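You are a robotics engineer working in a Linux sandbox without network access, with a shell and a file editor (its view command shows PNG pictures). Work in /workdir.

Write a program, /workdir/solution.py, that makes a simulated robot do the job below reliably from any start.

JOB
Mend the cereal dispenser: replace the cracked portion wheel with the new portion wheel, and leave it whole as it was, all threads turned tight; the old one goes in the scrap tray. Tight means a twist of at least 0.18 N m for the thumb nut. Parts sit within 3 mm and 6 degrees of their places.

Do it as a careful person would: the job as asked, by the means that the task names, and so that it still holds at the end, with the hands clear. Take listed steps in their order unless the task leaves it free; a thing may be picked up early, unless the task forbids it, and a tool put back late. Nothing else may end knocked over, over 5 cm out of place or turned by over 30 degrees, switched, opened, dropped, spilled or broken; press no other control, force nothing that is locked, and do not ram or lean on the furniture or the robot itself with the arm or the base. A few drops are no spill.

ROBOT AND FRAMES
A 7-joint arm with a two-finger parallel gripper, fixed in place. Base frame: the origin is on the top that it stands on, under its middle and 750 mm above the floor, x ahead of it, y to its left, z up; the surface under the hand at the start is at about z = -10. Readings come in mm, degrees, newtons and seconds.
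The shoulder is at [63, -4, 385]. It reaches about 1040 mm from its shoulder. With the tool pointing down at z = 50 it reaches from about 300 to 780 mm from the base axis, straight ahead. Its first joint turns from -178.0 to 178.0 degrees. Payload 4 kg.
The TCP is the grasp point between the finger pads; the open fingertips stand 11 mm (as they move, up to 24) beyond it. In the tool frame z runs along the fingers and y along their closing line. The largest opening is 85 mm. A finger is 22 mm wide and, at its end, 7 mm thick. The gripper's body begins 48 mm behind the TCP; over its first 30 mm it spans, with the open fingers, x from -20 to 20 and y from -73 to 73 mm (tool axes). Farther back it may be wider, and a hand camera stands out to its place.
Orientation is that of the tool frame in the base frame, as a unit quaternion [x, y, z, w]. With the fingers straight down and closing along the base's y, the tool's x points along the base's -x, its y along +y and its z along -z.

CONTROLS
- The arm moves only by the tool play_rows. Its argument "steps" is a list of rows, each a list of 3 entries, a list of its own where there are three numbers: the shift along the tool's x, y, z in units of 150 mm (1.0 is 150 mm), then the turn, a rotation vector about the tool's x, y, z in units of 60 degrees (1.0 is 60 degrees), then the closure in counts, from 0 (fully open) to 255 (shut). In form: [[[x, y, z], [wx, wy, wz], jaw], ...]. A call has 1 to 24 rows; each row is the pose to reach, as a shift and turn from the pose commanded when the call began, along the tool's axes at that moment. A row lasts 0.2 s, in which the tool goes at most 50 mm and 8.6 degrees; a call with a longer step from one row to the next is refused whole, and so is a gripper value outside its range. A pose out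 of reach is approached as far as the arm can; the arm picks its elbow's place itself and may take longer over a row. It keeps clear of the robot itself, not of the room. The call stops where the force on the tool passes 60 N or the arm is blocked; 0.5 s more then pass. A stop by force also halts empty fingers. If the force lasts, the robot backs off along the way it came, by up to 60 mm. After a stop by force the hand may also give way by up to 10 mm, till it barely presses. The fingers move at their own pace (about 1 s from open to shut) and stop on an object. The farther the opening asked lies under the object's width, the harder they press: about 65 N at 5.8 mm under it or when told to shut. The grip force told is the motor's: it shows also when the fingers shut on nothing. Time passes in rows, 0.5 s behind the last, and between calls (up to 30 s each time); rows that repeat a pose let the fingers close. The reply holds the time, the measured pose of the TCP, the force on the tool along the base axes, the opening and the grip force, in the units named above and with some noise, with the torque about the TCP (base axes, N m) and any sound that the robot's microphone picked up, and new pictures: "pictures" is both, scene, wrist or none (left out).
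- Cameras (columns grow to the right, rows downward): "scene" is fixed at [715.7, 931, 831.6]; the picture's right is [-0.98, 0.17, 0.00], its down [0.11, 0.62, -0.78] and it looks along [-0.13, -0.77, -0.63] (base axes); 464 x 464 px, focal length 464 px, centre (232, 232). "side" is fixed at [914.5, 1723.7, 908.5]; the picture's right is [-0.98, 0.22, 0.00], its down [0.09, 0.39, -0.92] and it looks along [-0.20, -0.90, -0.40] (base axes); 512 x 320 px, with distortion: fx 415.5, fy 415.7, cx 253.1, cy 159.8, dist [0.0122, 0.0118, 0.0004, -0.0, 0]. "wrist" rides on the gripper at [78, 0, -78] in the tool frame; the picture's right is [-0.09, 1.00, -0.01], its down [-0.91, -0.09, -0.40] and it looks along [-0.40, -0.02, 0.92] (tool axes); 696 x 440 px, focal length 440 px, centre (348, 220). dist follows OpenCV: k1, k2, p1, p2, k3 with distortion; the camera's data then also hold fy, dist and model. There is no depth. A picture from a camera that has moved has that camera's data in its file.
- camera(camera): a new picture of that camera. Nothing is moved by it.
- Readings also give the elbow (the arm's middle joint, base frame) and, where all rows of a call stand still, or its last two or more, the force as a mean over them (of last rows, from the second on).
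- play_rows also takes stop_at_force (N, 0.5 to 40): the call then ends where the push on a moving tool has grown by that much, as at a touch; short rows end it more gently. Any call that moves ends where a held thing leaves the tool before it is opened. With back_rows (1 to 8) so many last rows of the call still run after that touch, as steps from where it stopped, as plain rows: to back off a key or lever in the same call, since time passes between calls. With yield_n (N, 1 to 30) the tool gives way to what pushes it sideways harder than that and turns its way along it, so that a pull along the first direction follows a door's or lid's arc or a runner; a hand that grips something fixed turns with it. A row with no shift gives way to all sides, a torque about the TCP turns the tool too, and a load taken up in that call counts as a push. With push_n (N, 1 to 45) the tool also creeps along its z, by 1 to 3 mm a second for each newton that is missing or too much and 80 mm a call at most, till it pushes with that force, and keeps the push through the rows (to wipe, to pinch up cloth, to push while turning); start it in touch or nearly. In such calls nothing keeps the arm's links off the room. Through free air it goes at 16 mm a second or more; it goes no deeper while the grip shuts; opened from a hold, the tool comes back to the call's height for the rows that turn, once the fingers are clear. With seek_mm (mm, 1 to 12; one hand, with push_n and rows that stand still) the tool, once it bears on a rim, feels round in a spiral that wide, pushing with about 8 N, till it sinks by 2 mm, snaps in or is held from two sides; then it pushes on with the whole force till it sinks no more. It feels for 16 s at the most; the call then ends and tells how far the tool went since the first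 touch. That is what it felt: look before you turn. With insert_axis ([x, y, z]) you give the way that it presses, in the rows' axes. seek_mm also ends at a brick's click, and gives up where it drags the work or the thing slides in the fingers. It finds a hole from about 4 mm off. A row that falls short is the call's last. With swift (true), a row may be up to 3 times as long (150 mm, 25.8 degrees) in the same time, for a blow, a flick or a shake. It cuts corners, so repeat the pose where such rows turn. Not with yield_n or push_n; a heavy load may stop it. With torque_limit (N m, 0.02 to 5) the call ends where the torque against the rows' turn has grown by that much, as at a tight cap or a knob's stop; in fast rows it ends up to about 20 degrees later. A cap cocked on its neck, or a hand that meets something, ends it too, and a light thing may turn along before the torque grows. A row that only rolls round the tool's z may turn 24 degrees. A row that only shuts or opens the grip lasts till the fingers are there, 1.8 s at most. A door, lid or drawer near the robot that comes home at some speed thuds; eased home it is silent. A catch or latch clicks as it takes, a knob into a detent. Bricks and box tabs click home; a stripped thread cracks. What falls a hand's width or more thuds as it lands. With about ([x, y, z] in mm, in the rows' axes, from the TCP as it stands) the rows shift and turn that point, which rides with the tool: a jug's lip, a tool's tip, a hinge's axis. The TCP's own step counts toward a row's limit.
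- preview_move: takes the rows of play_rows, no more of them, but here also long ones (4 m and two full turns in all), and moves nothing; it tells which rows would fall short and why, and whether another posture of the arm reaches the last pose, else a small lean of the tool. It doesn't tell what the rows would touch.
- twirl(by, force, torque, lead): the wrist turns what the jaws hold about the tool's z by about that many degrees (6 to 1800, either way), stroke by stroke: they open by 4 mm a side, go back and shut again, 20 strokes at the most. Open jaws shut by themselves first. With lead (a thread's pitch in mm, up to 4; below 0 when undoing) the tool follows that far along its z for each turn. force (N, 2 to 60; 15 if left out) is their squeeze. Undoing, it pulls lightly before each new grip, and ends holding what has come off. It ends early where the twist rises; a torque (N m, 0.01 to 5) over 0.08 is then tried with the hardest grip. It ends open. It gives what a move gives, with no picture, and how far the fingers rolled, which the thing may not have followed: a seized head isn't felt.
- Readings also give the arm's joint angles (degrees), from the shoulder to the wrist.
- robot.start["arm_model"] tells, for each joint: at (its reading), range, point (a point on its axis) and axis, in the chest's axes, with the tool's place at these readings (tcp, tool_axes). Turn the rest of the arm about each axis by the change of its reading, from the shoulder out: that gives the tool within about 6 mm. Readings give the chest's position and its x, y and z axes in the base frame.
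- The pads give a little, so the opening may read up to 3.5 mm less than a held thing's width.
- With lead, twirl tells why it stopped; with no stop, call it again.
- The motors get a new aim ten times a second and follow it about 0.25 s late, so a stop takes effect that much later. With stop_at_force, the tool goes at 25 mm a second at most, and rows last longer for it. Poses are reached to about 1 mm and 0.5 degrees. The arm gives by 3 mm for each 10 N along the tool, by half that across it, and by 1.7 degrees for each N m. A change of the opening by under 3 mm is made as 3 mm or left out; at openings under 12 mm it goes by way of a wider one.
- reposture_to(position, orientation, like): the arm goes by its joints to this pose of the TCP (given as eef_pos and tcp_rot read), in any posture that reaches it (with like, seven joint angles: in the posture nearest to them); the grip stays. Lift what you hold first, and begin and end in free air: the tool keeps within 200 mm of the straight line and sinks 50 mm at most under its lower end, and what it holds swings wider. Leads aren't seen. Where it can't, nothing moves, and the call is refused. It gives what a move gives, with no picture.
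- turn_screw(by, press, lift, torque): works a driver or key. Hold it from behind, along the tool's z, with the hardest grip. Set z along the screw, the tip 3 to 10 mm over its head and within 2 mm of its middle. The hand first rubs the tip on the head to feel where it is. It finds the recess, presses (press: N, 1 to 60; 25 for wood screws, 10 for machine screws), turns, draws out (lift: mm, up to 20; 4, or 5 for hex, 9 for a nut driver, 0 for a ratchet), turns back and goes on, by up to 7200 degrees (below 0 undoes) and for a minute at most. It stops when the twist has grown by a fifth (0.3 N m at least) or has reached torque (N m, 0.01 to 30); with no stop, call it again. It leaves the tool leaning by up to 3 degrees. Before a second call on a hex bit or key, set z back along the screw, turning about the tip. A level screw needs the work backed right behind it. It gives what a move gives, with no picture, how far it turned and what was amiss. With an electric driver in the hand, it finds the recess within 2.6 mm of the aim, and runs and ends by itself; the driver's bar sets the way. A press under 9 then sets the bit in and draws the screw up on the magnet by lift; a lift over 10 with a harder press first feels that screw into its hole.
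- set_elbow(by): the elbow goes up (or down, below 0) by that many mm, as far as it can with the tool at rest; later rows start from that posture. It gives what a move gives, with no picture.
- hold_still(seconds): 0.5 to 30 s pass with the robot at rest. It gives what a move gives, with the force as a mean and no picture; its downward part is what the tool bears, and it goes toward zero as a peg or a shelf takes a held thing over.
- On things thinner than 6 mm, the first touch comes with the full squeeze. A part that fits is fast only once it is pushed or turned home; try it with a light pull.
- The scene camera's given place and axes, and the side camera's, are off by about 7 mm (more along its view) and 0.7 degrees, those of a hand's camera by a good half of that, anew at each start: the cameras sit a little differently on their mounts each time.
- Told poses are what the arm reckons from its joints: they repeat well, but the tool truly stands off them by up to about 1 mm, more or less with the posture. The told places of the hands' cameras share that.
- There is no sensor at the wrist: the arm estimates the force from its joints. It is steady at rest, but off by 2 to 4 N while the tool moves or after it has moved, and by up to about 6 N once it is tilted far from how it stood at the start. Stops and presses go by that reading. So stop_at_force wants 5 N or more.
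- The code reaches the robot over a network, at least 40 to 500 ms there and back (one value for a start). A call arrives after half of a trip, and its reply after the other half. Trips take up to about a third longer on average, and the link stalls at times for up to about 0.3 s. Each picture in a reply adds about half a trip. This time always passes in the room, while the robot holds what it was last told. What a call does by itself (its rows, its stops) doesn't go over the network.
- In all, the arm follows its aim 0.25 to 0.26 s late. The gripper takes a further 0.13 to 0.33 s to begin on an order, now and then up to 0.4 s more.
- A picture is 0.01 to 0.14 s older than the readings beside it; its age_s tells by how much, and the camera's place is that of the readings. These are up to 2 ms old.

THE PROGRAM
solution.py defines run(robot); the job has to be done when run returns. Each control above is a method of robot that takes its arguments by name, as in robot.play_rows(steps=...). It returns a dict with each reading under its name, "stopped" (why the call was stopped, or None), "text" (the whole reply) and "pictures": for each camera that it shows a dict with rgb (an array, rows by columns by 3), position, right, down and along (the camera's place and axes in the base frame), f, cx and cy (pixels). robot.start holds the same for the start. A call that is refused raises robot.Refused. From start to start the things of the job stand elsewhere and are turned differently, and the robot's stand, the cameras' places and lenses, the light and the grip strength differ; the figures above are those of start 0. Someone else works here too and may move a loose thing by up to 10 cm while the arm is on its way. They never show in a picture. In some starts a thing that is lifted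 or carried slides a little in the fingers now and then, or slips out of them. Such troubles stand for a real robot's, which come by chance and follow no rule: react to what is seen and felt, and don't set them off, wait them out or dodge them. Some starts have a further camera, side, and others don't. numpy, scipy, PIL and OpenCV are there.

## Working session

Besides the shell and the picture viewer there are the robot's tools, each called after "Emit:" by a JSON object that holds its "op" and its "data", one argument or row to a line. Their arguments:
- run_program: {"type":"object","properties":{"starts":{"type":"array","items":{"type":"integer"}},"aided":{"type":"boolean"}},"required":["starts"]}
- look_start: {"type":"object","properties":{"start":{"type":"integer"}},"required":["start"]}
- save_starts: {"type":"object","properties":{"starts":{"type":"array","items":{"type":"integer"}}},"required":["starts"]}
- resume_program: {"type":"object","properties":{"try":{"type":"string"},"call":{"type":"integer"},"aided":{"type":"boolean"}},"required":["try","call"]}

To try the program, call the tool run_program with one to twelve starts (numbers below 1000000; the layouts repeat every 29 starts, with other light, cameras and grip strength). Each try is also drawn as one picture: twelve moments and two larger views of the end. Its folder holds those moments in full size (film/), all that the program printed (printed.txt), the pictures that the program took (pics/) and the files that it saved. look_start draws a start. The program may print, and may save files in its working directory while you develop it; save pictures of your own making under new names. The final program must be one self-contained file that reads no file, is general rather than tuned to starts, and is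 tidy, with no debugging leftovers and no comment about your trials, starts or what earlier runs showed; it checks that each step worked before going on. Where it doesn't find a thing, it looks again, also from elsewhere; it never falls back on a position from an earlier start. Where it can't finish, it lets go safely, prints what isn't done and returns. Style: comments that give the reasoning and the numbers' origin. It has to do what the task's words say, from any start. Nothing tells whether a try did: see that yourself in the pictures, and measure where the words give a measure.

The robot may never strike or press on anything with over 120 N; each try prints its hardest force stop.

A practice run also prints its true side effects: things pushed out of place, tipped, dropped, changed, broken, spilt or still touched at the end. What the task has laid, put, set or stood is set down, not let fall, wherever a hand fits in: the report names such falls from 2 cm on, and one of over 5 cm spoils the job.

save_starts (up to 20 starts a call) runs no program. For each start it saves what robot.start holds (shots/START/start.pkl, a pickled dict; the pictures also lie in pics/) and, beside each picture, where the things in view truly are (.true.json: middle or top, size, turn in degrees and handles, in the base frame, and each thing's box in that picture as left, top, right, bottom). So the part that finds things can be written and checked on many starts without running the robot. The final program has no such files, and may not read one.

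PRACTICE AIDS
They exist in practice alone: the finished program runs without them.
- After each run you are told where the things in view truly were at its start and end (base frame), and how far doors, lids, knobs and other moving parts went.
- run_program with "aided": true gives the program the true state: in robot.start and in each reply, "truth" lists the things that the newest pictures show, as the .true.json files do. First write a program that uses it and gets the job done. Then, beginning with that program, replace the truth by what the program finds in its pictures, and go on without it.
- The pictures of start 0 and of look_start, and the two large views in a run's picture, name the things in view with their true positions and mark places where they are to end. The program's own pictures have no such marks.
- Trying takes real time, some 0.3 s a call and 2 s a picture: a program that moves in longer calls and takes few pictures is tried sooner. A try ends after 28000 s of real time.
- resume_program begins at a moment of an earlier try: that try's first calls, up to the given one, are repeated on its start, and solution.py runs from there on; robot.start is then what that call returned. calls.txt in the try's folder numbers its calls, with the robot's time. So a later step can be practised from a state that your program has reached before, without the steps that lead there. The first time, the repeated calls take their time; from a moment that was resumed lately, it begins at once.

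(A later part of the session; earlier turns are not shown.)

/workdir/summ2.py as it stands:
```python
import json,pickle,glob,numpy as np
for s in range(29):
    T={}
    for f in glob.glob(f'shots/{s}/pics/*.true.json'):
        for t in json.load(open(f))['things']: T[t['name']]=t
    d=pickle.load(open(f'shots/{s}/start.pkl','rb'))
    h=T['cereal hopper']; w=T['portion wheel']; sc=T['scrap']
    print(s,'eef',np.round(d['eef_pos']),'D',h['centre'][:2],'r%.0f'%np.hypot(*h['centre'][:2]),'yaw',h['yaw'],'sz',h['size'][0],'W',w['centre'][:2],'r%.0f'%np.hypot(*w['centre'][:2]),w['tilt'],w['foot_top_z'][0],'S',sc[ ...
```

View /workdir/v/m.png

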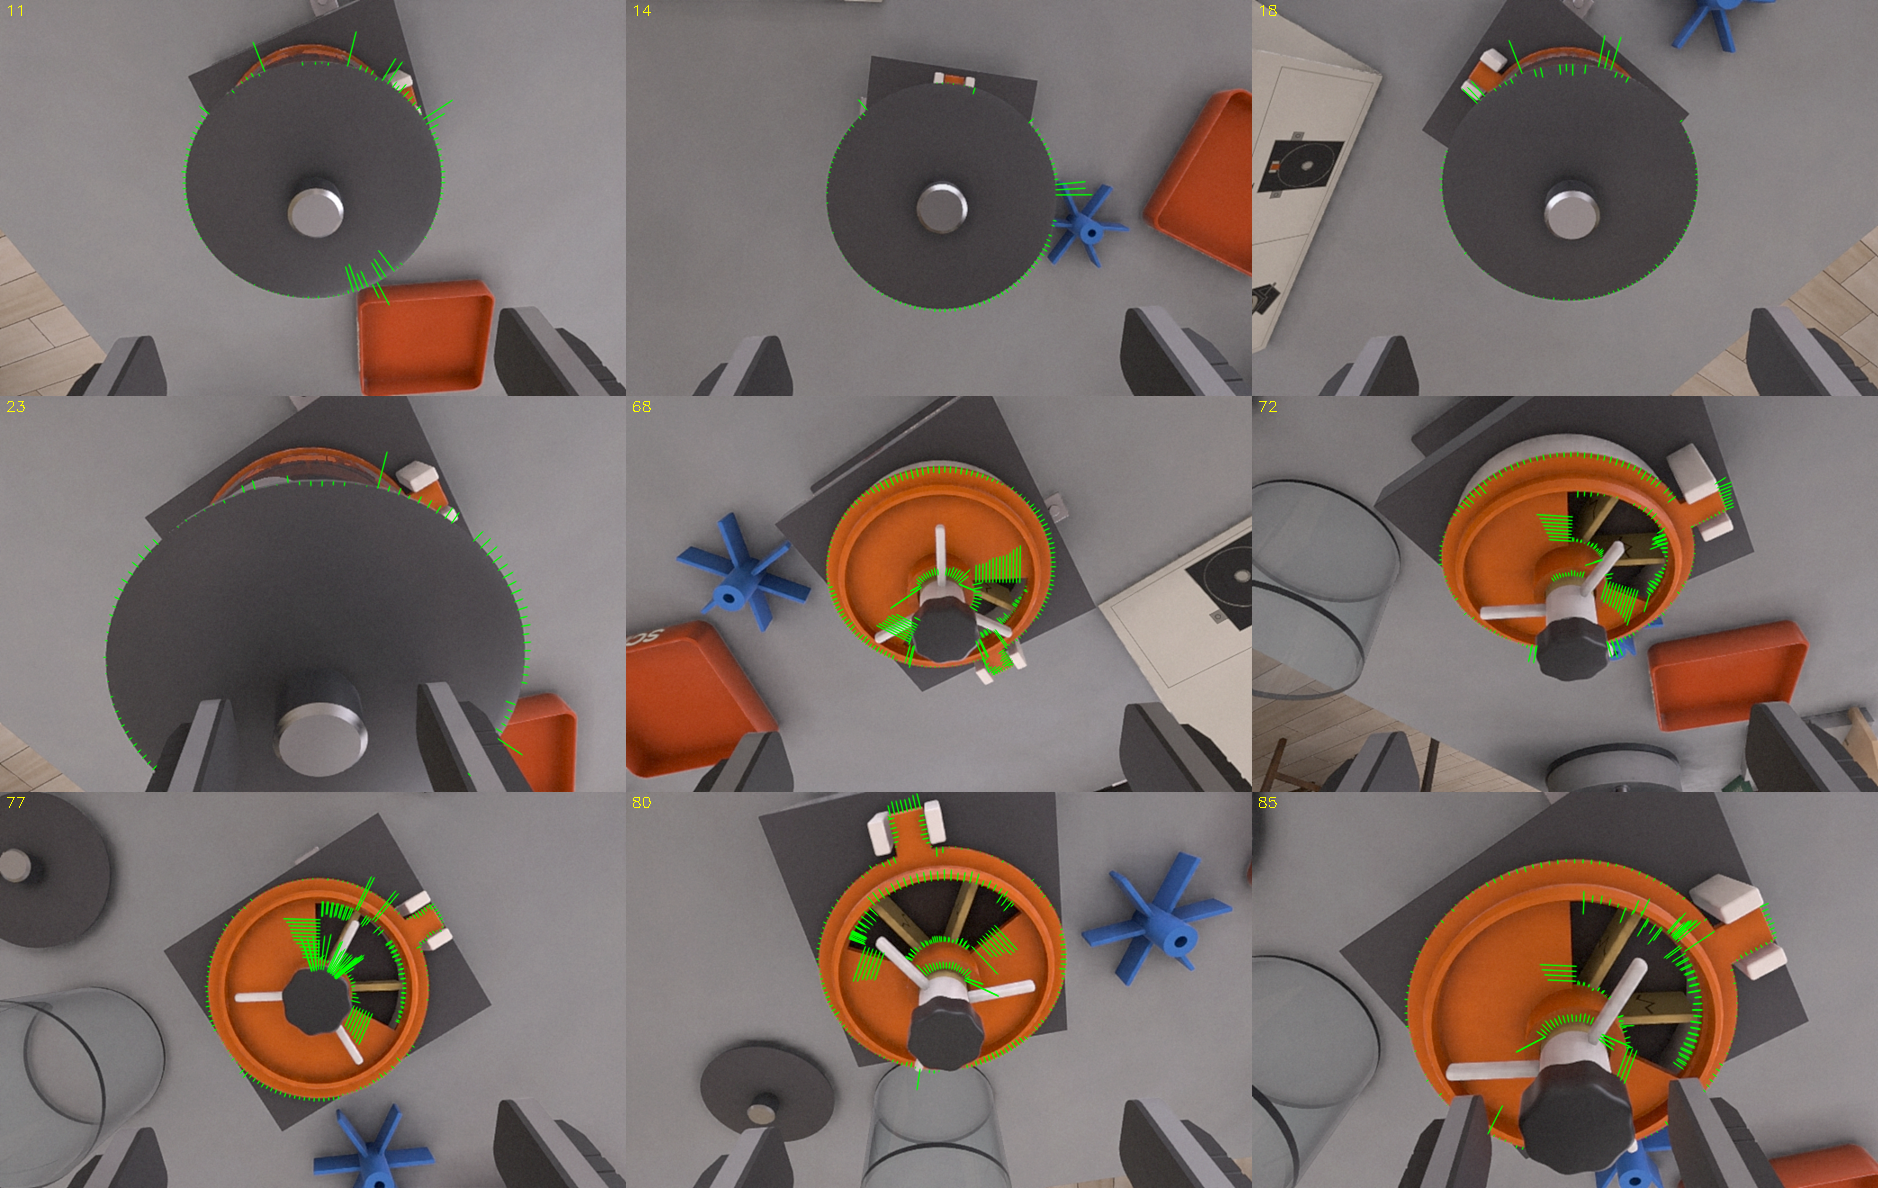

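```bash
cd /workdir && ls && ls dev src && cat src/00_head.py src/10_geometry.py && cat dev/shape0.py
```

```text
dev
pics
runs
shots
solution.py
src
start0
summ.py
summ2.py
v
dev:
cal0.npy
e1.py
e2.py
e3.py
e4.py
e5.py
e6.py
e7.py
e8.py
e9.py
ecom.py
geo.py
lib0.py
mont.py
shape0.py
truth.py

src:
00_head.py
10_geometry.py
import cv2
import numpy as np
from numpy.linalg import inv, norm
from scipy.spatial.transform import Rotation


# ---------------------------------------------------------------- geometry

def frame(position=(0, 0, 0), rotation=None):
    """A rigid pose as a 4 x 4 matrix."""
    pose = np.eye(4)
    pose[:3, 3] = position
    if rotation is not None:
        pose[:3, :3] = rotation
    return pose


def turn(degrees):
    """The rotation matrix of a rotation vector in degrees."""
    return Rotation.from_rotvec(np.radians(degrees)).as_matrix()


def turn_of(rotation):
    """The rotation vector, in degrees, of a rotation matrix or a pose."""
    return np.degrees(Rotation.from_matrix(rotation[:3, :3]).as_rotvec())


def upright(xy, z, yaw=0.0):
    """The pose of a thing that stands with its foot at the height z."""
    return frame((xy[0], xy[1], z), turn((0, 0, yaw)))


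def pointing_down(xy, z, yaw):
    """The pose of the tool with its fingers down and its camera toward the heading yaw."""
    return upright(xy, z, yaw) @ frame(rotation=turn((180, 0, 0)))


def shifted(pose, x=0.0, y=0.0, z=0.0):
    return frame((x, y, z)) @ pose


def nudged(pose, change):
    """The pose moved in its own axes by three shifts (mm) and a rotation vector (degrees)."""
    return pose @ frame(change[:3], turn(change[3:6]))


def carried(pose, points):
    return points @ pose[:3, :3].T + pose[:3, 3]


def heading(vector):
    return float(np.degrees(np.arctan2(vector[1], vector[0])))


def toward(degrees):
    angle = np.radians(degrees)
    return np.stack([np.cos(angle), np.sin(angle)], axis=-1)


def yaw_of(pose):
    return heading(pose[:, 0])


def tilt_of(pose):
    return float(np.degrees(np.arccos(np.clip(pose[2, 2], -1, 1))))


def wrapped(angle, period=360.0):
    return (angle + period / 2) % period - period / 2


def unit(vectors):
    return vectors / np.maximum(norm(vectors, axis=-1, keepdims=True), 1e-9)


def grid(middle, reach, step):
    """The points of a square grid round middle, as rows of x, y."""
    line = np.arange(-(reach // step), reach // step + 1) * step
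    return np.stack(np.meshgrid(line, line), axis=-1).reshape(-1, 2) + np.asarray(middle)[:2]
def arc(radius, first=0.0, last=360.0):
    """Points of a circle, or a part of one, about 3 mm apart."""
    count = max(int(abs(last - first) / 6), int(np.radians(abs(last - first)) * radius / 3))
    whole = abs(last - first) == 360
    return radius * toward(np.linspace(first, last, count, endpoint=not whole))


def bar(angle, near, far, width, aside=0.0):
    """A rectangle that runs outward along the heading angle."""
    corners = np.array([(near, -width / 2), (far, -width / 2), (far, width / 2), (near, width / 2)])
    return (corners + (0, aside)) @ turn((0, 0, angle))[:2, :2].T


class Shape:
    CELL, HALF = 0.5, 130.0

    def __init__(self, *prisms):
        size = int(2 * self.HALF / self.CELL)
        self.top = np.full((size, size), -np.inf, np.float32)
        self.bottom = np.full((size, size), np.inf, np.float32)
        rows = []
        for low, high, *loops in prisms:
            cover = np.zeros((size, size), np.uint8)
            cv2.fillPoly(cover, [np.int32((loop + self.HALF) / self.CELL * 16) for loop in loops], 1, shift=4)
            self.top[cover > 0] = np.maximum(self.top[cover > 0], high)
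            self.bottom[cover > 0] = np.minimum(self.bottom[cover > 0], low)
            for loop in [loops[0]] + [hole[::-1] for hole in loops[1:]]:
                rows += self._edges(loop, low, high)
        self.points, self.along, self.face_a, self.face_b = np.array(rows).transpose(1, 0, 2)
        self.height = self.points[:, 2].max()
        self.radius = norm(self.points[:, :2], axis=1).max()

    @staticmethod
    def _edges(loop, low, high):
        sides = np.roll(loop, -1, axis=0) - loop
        along = np.c_[unit(sides), np.zeros(len(loop))]
        out = np.cross(along, (0, 0, 1))
        rows = []
        for i, (corner, side) in enumerate(zip(loop, sides)):
            count = max(1, int(norm(side) / 2))
            for share in (np.arange(count) + 0.5) / count:
                for z, up in ((low, -1), (high, 1)):
                    rows.append(((*(corner + share * side), z), along[i], out[i], (0, 0, up)))
            for z in np.arange(low + 2, high - 1.9, max(3, (high - low) / 10)):
                rows.append(((*corner, z), (0, 0, 1), out[i - 1], out[i]))
        return rows

    def holds(self, points):
        cell = np.clip(np.rint((points[..., :2] + self.HALF) / self.CELL), 0, len(self.top) - 1).astype(int)
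        z = points[..., 2]
        return (z < self.top[cell[..., 1], cell[..., 0]]) & (z > self.bottom[cell[..., 1], cell[..., 0]])

    def outline(self, eye):
        ray = unit(self.points - eye)
        keep = (ray * self.face_a).sum(1) * (ray * self.face_b).sum(1) < 0
        points, ray = self.points[keep], ray[keep]
        out = unit(np.cross(self.along[keep], ray))
        out *= np.sign((out * (self.face_a + self.face_b)[keep]).sum(1))[:, None]
        span = np.hypot(2 * self.radius, self.height)
        steps = np.arange(-span, span, 1.5)[:, None, None] * ray
        free = ~(self.holds(points + 0.9 * out + steps) | self.holds(points + 2.5 * out + steps)).any(0)
        return points[free], self.along[keep][free], out[free]
```

```bash
cd /workdir && cat dev/geo.py && cat dev/lib0.py && cat dev/ecom.py && cat dev/truth.py dev/mont.py
```

```text
exec(open('/workdir/src/00_head.py').read()+open('/workdir/src/10_geometry.py').read()+open('/workdir/dev/shape0.py').read())
import json,glob
from scipy.optimize import least_squares
def load(n):
    f=[x for x in glob.glob(f'/workdir/runs/00[689]_start0/pics/{n:03d}_wrist.png')][0]
    c=json.load(open(f[:-3]+'json')); im=cv2.imread(f)[:,:,::-1].astype(np.float32)
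    R=Rotation.from_matrix(np.array([c['right'],c['down'],c['along']]).T).as_matrix()
    return dict(T=frame(c['position'],R),f=c['f'],c=np.array([c['cx']-.5,c['cy']-.5]),im=im,n=n)
def proj(v,M,P):
    q=carried(inv(v['T']@M),P); return q[:,:2]/q[:,2:]*v['f']+v['c']
CH={'dark':lambda i:-i.max(2),'orange':lambda i:i[...,0]-i[...,2],'white':lambda i:i.min(2),'blue':lambda i:i[...,2]-i[...,0],'yellow':lambda i:(i[...,0]+i[...,1])/2-i[...,2]}
def match(v,M,shape,T,s,ch,reach):
    eye=carried(inv(T),(v['T']@M)[:3,3])/s
    P,A,O=shape.outline(eye)
    uv=proj(v,M,carried(T,P*s)); t=unit(proj(v,M,carried(T,(P+A*.3)*s))-uv); o=proj(v,M,carried(T,(P+O*.3)*s))-uv
    n=np.c_[t[:,1],-t[:,0]]; n*=np.sign((n*o).sum(1))[:,None]
    d=np.arange(-reach-1,reach+1.01,.5)
    im=cv2.GaussianBlur(CH[ch](v['im']),(0,0),0.7)
    pr=0
    for k in(-1.5,0,1.5):
        q=(uv[:,None]+d[None,:,None]*n[:,None]+k*t[:,None]).astype(np.float32)
        pr=pr+cv2.remap(im,q[...,0],q[...,1],cv2.INTER_CUBIC,borderMode=cv2.BORDER_REPLICATE)/3
    g=pr[:,:-2]-pr[:,2:]; dd=d[1:-1]
    i=g[:,1:-1].argmax(1)+1; r=np.arange(len(g)); a,b,c=g[r,i-1],g[r,i],g[r,i+1]
    ok=(b>4)&(b>=a)&(b>=c)&(uv>3).all(1)&(uv<[692,436]).all(1)
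    e=dd[i]+.5*.5*(a-c)/np.minimum(a-2*b+c,-1e-6)
    return P[ok],n[ok],(uv+e[:,None]*n)[ok],uv[ok]
def show(items,name,cols=3,sc=.9):
    ims=[]
    for v,uv,e in items:
        im=cv2.resize((255*(v['im'][:,:,::-1]/255)**.75).astype(np.uint8),None,fx=sc,fy=sc,interpolation=cv2.INTER_CUBIC)
        for p,q in zip(uv,e):
            cv2.line(im,tuple(np.int32(((p+.5)*sc-.5)*16)),tuple(np.int32(((p+(q-p)*8+.5)*sc-.5)*16)),(0,255,0),1,cv2.LINE_AA,4)
        cv2.putText(im,str(v['n']),(5,15),0,.5,(0,255,255)); ims.append(im)
    while len(ims)%cols: ims.append(ims[0]*0)
    cv2.imwrite(name,np.vstack([np.hstack(ims[i:i+cols]) for i in range(0,len(ims),cols)]))
LID=Shape((8,12,arc(66)),(12,34,arc(13)))
def baffle(ri=54,ro=58,h=10,w0=34,tw=16):
    return Shape((0,4,arc(67),np.r_[arc(ri,w0,180-w0),arc(19,180-w0,w0)],arc(13)),(0,4,bar(90,60,84,tw)),(0,h,arc(ro),arc(ri)),(0,20,arc(19),arc(13)))
if __name__=='__main__':
    B=baffle()
    sets=[(LID,'dark',222,[load(n) for n in (3,7,11,14,18,23)]),(B,'orange',116,[load(n) for n in (68,72,77,80,85)])]
    x=np.zeros(6+4+3); x[6:10]=555,144,-9.62,.938
    def un(x):
        M=nudged(np.eye(4),x[:6]); s=x[9]
        return M,s,[upright(x[6:8],x[8]+222*s,-143),upright(x[6:8]+x[10:12],x[8]+116*s,-143+x[12])]
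    for reach in (20,12,6,3,3):
        M,s,Ts=un(x)
        ms=[(k,v,match(v,M,sh,Ts[k],s,ch,reach)) for k,(sh,ch,z,vs) in enumerate(sets) for v in vs]
        ms=[(k,v,[a[norm(m[0][:,:2],axis=1)>62] for a in m]) for k,v,m in ms]
        def res(x,split=False):
            M,s,Ts=un(x)
            r=[((proj(v,M,carried(Ts[k],P*s))-e)*n).sum(1) for k,v,(P,n,e,_) in ms]
            return r if split else np.concatenate(r+[x[:6]/[3,3,3,.4,.4,.4]])
        x=least_squares(res,x,loss='cauchy',f_scale=reach/4,x_scale=[1]*9+[.01,1,1,1]).x
        print(np.round(x,3),[round(float(np.median(abs(r))),2) for r in res(x,1)])
    np.save('/workdir/dev/cal0.npy',x)
    M,s,Ts=un(x)
    for k,v,(P,n,e,_) in ms:
        r=least_squares(lambda d:((proj(v,M,carried(Ts[k],P*s)+d)-e)*n).sum(1),np.zeros(3),loss='cauchy',f_scale=.5)
        print(v['n'],np.round(r.x,2),np.median(abs(r.fun)).round(2))
    show([(v,*match(v,M,sets[k][0],Ts[k],s,sets[k][1],5)[:1:-1]) for k,v,_ in ms[2:]],'/workdir/v/m.png')
import numpy as np, cv2, json, pickle
from scipy.spatial.transform import Rotation as Rot

def down(yaw):
    """fingers down, tool x pointing to heading yaw (deg)"""
    c,s=np.cos(np.radians(yaw)),np.sin(np.radians(yaw))
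    return np.array([[c,s,0],[s,-c,0],[0,0,-1.0]])

class Arm:
    def __init__(s,robot,jaw=None):
        s.r=robot; s.last=robot.start; s.sync()
        s.jaw=jaw if jaw is not None else 0
    def pose(s):
        return np.array(s.last['eef_pos'],float),Rot.from_quat(s.last['tcp_rot']).as_matrix()
    def sync(s):
        s.p,s.R=s.pose()
    def rows(s,way,step=45,turn=8,jaw=None):
        out=[];p,R=s.p,s.R
        for q,Q in way:
            rv=Rot.from_matrix(R.T@Q).as_rotvec()
            n=int(max(1,np.ceil(np.linalg.norm(q-p)/step),np.ceil(np.degrees(np.linalg.norm(rv))/turn)))
            for i in range(1,n+1):
                out.append((p+(q-p)*i/n,R@Rot.from_rotvec(rv*i/n).as_matrix()))
            p,R=q,Q
        return out
    def play(s,poses,**kw):
        for i in range(0,len(poses),24):
            ch=poses[i:i+24]
            steps=[[list(map(float,s.R.T@(q-s.p)/150)),list(map(float,np.degrees(Rot.from_matrix(s.R.T@Q).as_rotvec())/60)),int(s.jaw)] for q,Q in ch]
            s.last=s.r.play_rows(steps=steps,**kw)
            if s.last['stopped']:
                s.sync(); return s.last
            s.p,s.R=ch[-1]
            p,R=s.pose()
            if np.linalg.norm(p-s.p)>12 or Rot.from_matrix(R.T@s.R).magnitude()>0.07:
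                s.say('SHORT'); s.sync()
                if 'push_n' not in kw and 'yield_n' not in kw: raise SystemError('short')
        return s.last
    def go(s,p=None,R=None,step=45,turn=8,hold=0,**kw):
        p=s.p if p is None else np.array(p,float); R=s.R if R is None else R
        ps=s.rows([(p,R)],step,turn); ps+= [ps[-1]]*hold
        return s.play(ps,**kw)
    def by(s,d,**kw): return s.go(s.p+np.array(d,float),**kw)
    def grip(s,w):
        s.jaw=int(np.clip(round(255*(1-w/85.)),0,255))
        return s.play([(s.p,s.R)])
    def say(s,tag=''):
        l=s.last;p,R=s.pose()
        print(tag,'t',l['time'],'p',l['eef_pos'],'err',np.round(p-s.p,1),'rerr',np.round(np.degrees(Rot.from_matrix(R@s.R.T).as_rotvec()),1),'yaw %.1f'%np.degrees(np.arctan2(R[1,0],R[0,0])),'F',l['force'],'T',l['torque'],'w',l['width'],'g',l['grasp_force'],'stop',l['stopped'] and l['stopped'][:70],[x for x in l['text'].split('\n') if x.split(':')[0] not in('time','eef_pos','tcp_rot','force','torque','width','grasp_force','joint angles','elbow','chest position','chest axes',"joints allow a turn about the tool's z of") and not x.startswith('stopped')])
    def pic(s,cam='wrist'):
        r=s.r.camera(camera=cam); s.truth={t['name']:t for t in r.get('truth',[])}
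        return r['pictures'][cam]
    def mount(s,pic):
        p,R=s.pose()
        s.cp=R.T@(np.array(pic['position'])-p); s.cR=R.T@np.array([pic['right'],pic['down'],pic['along']]).T
    def view_pose(s,target,dist,az,el):
        """camera at azimuth az (from target), elevation el, looking at target; tool x up/outward"""
        a,e=np.radians(az),np.radians(el)
        d=np.array([np.cos(a)*np.cos(e),np.sin(a)*np.cos(e),np.sin(e)])
        tilt=(90-23.5)-el
        R=down(az)@Rot.from_euler('y',-tilt,degrees=True).as_matrix()
        c=np.array(target)+d*dist
        return c-R@np.array([78,0,-78.]),R
D=np.array([555,144.]); ZT=-10
def at(xy,z): return np.array([xy[0],xy[1],z],float)
def views(a,z,lst,safe):
    for az,el,d in lst:
        p,R=a.view_pose(at(D,z),d,az,el)
        if a.p[2]<safe: a.go(at(a.p,safe))
        a.go(at(p,max(p[2],safe)),R); a.go(p,R,hold=1); a.pic()
def putdown(a,xy,z,w,safe):
    a.go(at(xy,a.p[2])); a.go(at(xy,z+8),hold=2); a.say('above'); a.go(at(xy,z-4),step=2,stop_at_force=6); a.say('down')
    a.grip(w); a.say('open'); a.go(at(xy,z+60),hold=1); a.pic(); a.go(at(xy,safe))
def settle(a,p,R=None,n=2):
    p=np.array(p,float); R=a.R if R is None else R
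    a.go(p,R,hold=1)
    for i in range(n):
        q,Q=a.pose()
        print('  settle err',np.round(q-p,2),np.round(np.degrees(Rot.from_matrix(Q@R.T).as_rotvec()),2))
        if np.linalg.norm(q-p)<0.3: break
        a.go(a.p+p-q,hold=1)
    q,Q=a.pose(); print('  settle end',np.round(q-p,2))
def tr(a,*n):
    for k in n:
        t=a.truth.get(k); print('   TRUE',k,t and (t['centre'],t['yaw'],t['tilt'],t['foot_top_z']))
def putdown(a,xy,z,w,safe):
    a.go(at(xy,a.p[2])); a.go(at(xy,z+8),hold=2); a.say('above'); a.go(at(xy,z-6),step=2,stop_at_force=6); a.say('down')
    a.grip(w); a.say('open'); a.go(at(xy,z+60),hold=1); a.pic(); a.go(at(xy,safe))
def probe(a,name,C,ztop,zseat,offs):
    for o in offs:
        settle(a,at(C+o,ztop+5),n=1); a.go(at(a.p,zseat-3),step=3,stop_at_force=8); a.say(f'{name} off {o} left {a.p[2]-zseat:.1f}')
        if o!=offs[-1]: a.go(at(a.p,ztop+8),step=15)
    a.pic(); tr(a,name)
def roll(a,by,dz=0,turn=23,hold=0,**kw):
    n=int(np.ceil(abs(by)/turn))
    ps=[(a.p+np.array([0,0,dz*i/n]),a.R@Rot.from_euler('z',by*i/n,degrees=True).as_matrix()) for i in range(1,n+1)]
    steps=[[[0,0,-dz*i/n/150],[0,0,by*i/n/60],int(a.jaw)] for i in range(1,n+1)]
    steps+=steps[-1:]*hold
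    a.last=a.r.play_rows(steps=steps,**kw)
    if a.last['stopped'] or 'out of reach' in a.last['text']: a.sync()
    else: a.p,a.R=ps[-1]
import json,glob,numpy as np
def start_truth(s):
    T={}
    for f in glob.glob(f'/workdir/shots/{s}/pics/*.true.json'):
        for t in json.load(open(f))['things']: T[t['name']]=t
    return T
if __name__=='__main__':
    names=['cracked portion wheel','portion wheel','baffle plate','cereal stirrer','thumb nut','cereal hopper','hopper lid']
    A=[];Z=[];Y=[]
    for s in range(29):
        T=start_truth(s)
        A.append(np.concatenate([T[n]['size'] for n in names])); Z.append(np.concatenate([T[n]['foot_top_z'] for n in names]+[[T['scrap']['top'][2],0]]))
    A=np.array(A);Z=np.array(Z)
    sc=A.sum(1); sc/= (sc/A[:,18]).mean()*124
    print(np.round(sc,4))
    d=(A*sc[:,None]).sum(0)/(sc**2).sum()
    h=((Z-Z[:,2:3])*sc[:,None]).sum(0)/(sc**2).sum()
    zt=(Z[:,:14]-h[:14]*sc[:,None]).mean(1); print(np.round(zt,2))
    for i,n in enumerate(names): print(n,np.round(d[3*i:3*i+3],2),np.round(h[2*i:2*i+2],2))
    print(h[14],np.abs(A-d*sc[:,None]).max(0).round(1), np.abs(Z-zt[:,None]-h*sc[:,None]).max(0).round(1))
import sys,glob
from PIL import Image,ImageDraw
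# mont.py out cols scale files...
out,cols,sc=sys.argv[1],int(sys.argv[2]),float(sys.argv[3]); fs=sys.argv[4:]
ims=[Image.open(f).convert('RGB') for f in fs]
w=int(max(i.width for i in ims)*sc);h=int(max(i.height for i in ims)*sc)
W=Image.new('RGB',(w*cols,h*((len(ims)+cols-1)//cols)))
for k,(f,i) in enumerate(zip(fs,ims)):
    i=i.resize((int(i.width*sc),int(i.height*sc)),Image.LANCZOS); ImageDraw.Draw(i).text((3,3),f.split('/')[-1],fill=(255,255,0))
    W.paste(i,((k%cols)*w,(k//cols)*h))
W.save(out)
```

View /workdir/start0/pics/000_scene.png

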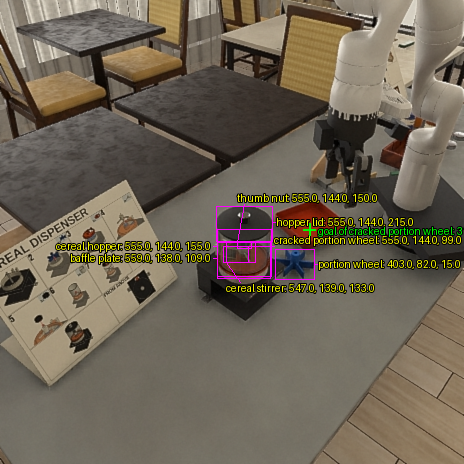

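```bash
cd /workdir && python summ2.py; ls runs; python dev/mont.py v/m.png 6 0.65 $(for i in $(seq 0 23); do echo shots/$i/pics/*scene.png; done)
```

```text
0 eef [422. 313. 397.] D [555.0, 144.0] r573 yaw -143.0 sz 120.0 W [403.0, 82.0] r411 0 -10.0 S [311.0, -68.0] r318 151.0 3 463.9 [] {-143.0}
1 eef [ 458. -151.  462.] D [456.0, 158.0] r483 yaw -2.0 sz 119.0 W [615.0, 293.0] r681 0 -2.0 S [760.0, 133.0] r772 145.0 3 637.4 [] {-2.0}
2 eef [ 498. -155.  401.] D [425.0, 280.0] r509 yaw -130.0 sz 133.0 W [289.0, 137.0] r320 0 -7.0 S [424.0, -64.0] r429 155.0 3 437.7 [] {-130.0}
3 eef [432. 120. 488.] D [506.0, 263.0] r570 yaw -124.0 sz 122.0 W [455.0, 98.0] r465 0 -4.0 S [355.0, -95.0] r367 150.0 3 566.2 [] {-124.0}
4 eef [434. 151. 497.] D [652.0, 315.0] r724 yaw -135.0 sz 127.0 W [504.0, 258.0] r566 0 -5.0 S [552.0, -53.0] r555 145.0 3 573.2 [] {-135.0}
5 eef [394. 238. 479.] D [332.0, 251.0] r416 yaw 11.0 sz 120.0 W [500.0, 223.0] r547 0 -1.0 S [588.0, 436.0] r732 138.0 3 637.4 [] {11.0}
6 eef [139. 350. 453.] D [423.0, 343.0] r545 yaw -121.0 sz 133.0 W [434.0, 166.0] r465 0 -1.0 S [337.0, -15.0] r337 150.0 3 597.3 [] {-121.0}
7 eef [ 32. 375. 431.] D [276.0, 304.0] r411 yaw 30.0 sz 129.0 W [504.0, 339.0] r607 0 -6.0 S [469.0, 565.0] r734 146.0 3 549.5 [('leaflet', [-98.0, 388.0, 119.0], [394.0, 181.0, 249.0], 40.0)] {30.0}
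8 eef [215. 309. 460.] D [486.0, 264.0] r553 yaw -123.0 sz 130.0 W [289.0, 38.0] r291 0 -2.0 S [494.0, -59.0] r498 149.0 3 443.3 [] {-123.0}
9 eef [425.  46. 386.] D [464.0, 213.0] r511 yaw -130.0 sz 121.0 W [328.0, 49.0] r332 0 -5.0 S [373.0, -134.0] r396 137.0 3 637.4 [] {-130.0}
10 eef [460.   8. 452.] D [568.0, 118.0] r580 yaw -145.0 sz 127.0 W [400.0, 62.0] r405 0 -3.0 S [436.0, -149.0] r461 142.0 3 450.8 [] {-145.0}
11 eef [ 357. -290.  479.] D [471.0, -44.0] r473 yaw -34.0 sz 124.0 W [556.0, -211.0] r595 0 -3.0 S [750.0, -94.0] r756 136.0 3 616.3 [] {-34.0}
12 eef [472. 269. 420.] D [598.0, 330.0] r683 yaw -129.0 sz 128.0 W [458.0, 218.0] r507 0 -9.0 S [621.0, -3.0] r621 136.0 3 479.9 [] {-129.0}
13 eef [390. 336. 445.] D [189.0, 631.0] r659 yaw -85.0 sz 128.0 W [224.0, 444.0] r497 0 -7.0 S [462.0, 374.0] r594 140.0 3 637.4 [] {-85.0}
14 eef [ 418. -135.  451.] D [483.0, 291.0] r564 yaw -133.0 sz 125.0 W [311.0, 150.0] r345 0 -6.0 S [367.0, -99.0] r380 145.0 3 451.6 [] {-133.0}
15 eef [ 458. -294.  374.] D [552.0, 87.0] r559 yaw -147.0 sz 122.0 W [445.0, -99.0] r456 0 -9.0 S [337.0, -232.0] r409 136.0 3 637.4 [] {-147.0}
16 eef [ -5. 470. 417.] D [231.0, 418.0] r478 yaw 52.0 sz 129.0 W [403.0, 501.0] r643 0 0.0 S [305.0, 648.0] r716 139.0 3 210.1 [('leaflet', [-137.0, 298.0, 127.0], [402.0, 184.0, 254.0], 56.0)] {52.0}
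17 eef [395. 234. 457.] D [624.0, 262.0] r677 yaw -135.0 sz 128.0 W [435.0, 255.0] r504 0 -2.0 S [543.0, 114.0] r555 145.0 3 453.4 [] {-135.0}
18 eef [476. -65. 422.] D [522.0, 317.0] r611 yaw -128.0 sz 119.0 W [366.0, 166.0] r402 0 -4.0 S [486.0, 32.0] r487 142.0 3 637.4 [] {-128.0}
19 eef [477.  21. 392.] D [610.0, 244.0] r657 yaw -136.0 sz 125.0 W [490.0, 117.0] r504 0 -9.0 S [595.0, -44.0] r597 154.0 3 593.6 [] {-136.0}
20 eef [282. 387. 430.] D [526.0, 247.0] r581 yaw -129.0 sz 119.0 W [506.0, 63.0] r510 0 -4.0 S [457.0, -111.0] r470 142.0 3 637.4 [] {-129.0}
21 eef [ 216. -406.  390.] D [403.0, -289.0] r496 yaw 169.0 sz 122.0 W [267.0, -318.0] r415 0 -5.0 S [100.0, -261.0] r280 135.0 3 430.0 [] {169.0}
22 eef [459. -32. 476.] D [602.0, 417.0] r732 yaw -127.0 sz 128.0 W [455.0, 321.0] r557 0 -6.0 S [455.0, 44.0] r457 149.0 3 556.1 [] {-127.0}
23 eef [405. 126. 456.] D [507.0, 162.0] r532 yaw -143.0 sz 122.0 W [259.0, 158.0] r303 0 -10.0 S [383.0, -52.0] r387 151.0 3 403.5 [] {-143.0}
24 eef [436.  79. 427.] D [498.0, -252.0] r558 yaw 168.0 sz 121.0 W [381.0, -140.0] r406 0 -6.0 S [78.0, -262.0] r273 140.0 3 637.4 [] {168.0}
25 eef [ 434. -301.  384.] D [644.0, 119.0] r655 yaw -147.0 sz 125.0 W [518.0, 0.0] r518 0 -6.0 S [438.0, -227.0] r493 146.0 3 472.6 [('handle board', [180.0, -321.0, 71.0], [210.0, 9.0, 144.0], -171.0), ('cross divider', [171.0, -263.0, 24.0], [133.0, 6.0, 49.0], -171.0)] {-147.0}
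26 eef [495. 193. 452.] D [554.0, 235.0] r602 yaw -132.0 sz 123.0 W [379.0, 80.0] r387 0 -6.0 S [435.0, -99.0] r446 152.0 3 429.5 [] {-132.0}
27 eef [435.  11. 416.] D [287.0, 302.0] r417 yaw 7.0 sz 123.0 W [472.0, 248.0] r533 0 -2.0 S [680.0, 358.0] r768 144.0 3 637.4 [] {7.0}
28 eef [459.  27. 466.] D [383.0, 332.0] r507 yaw -121.0 sz 120.0 W [297.0, 168.0] r341 0 -2.0 S [439.0, 71.0] r445 140.0 3 465.9 [] {-121.0}
003_start0
004_start0
005_start0
006_start0
007_start0
008_start0
009_start0
010_start0
011_start0
012_start0
013_start0
014_start0
```

View /workdir/v/m.png

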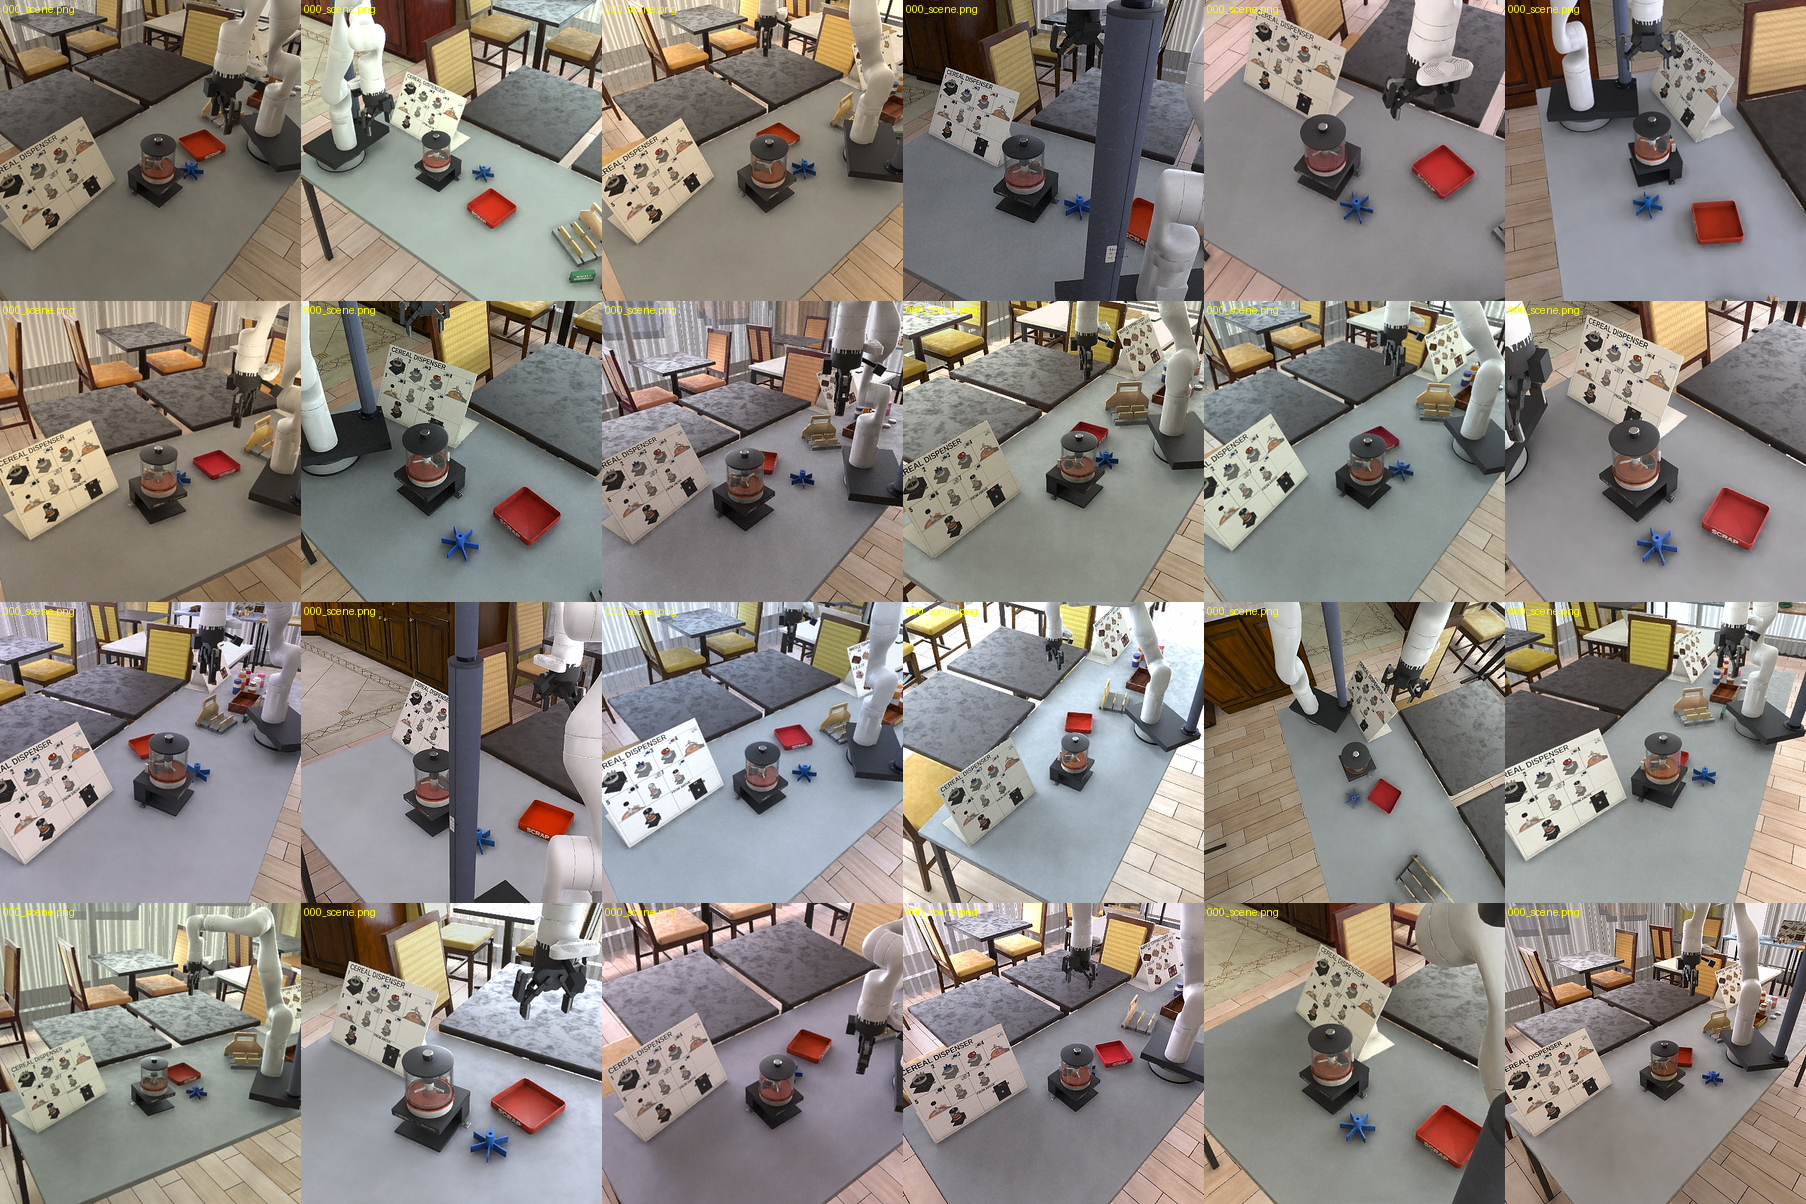

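```bash
cd /workdir && f(){ for n in "$@"; do ls runs/00[689]_start0/pics/$(printf %03d $n)_wrist.png | head -1; done; }; python dev/mont.py v/m.png 4 0.7 $(f 3 23 28 35 40 49 55 62 68 85 88 109 117 122 135 142) ; python dev/mont.py v/m2.png 4 0.7 $(f 146 156 161 167 171 182 186 192 197 207 210 219 242 245 274 308)
```

```text
(no output)
```

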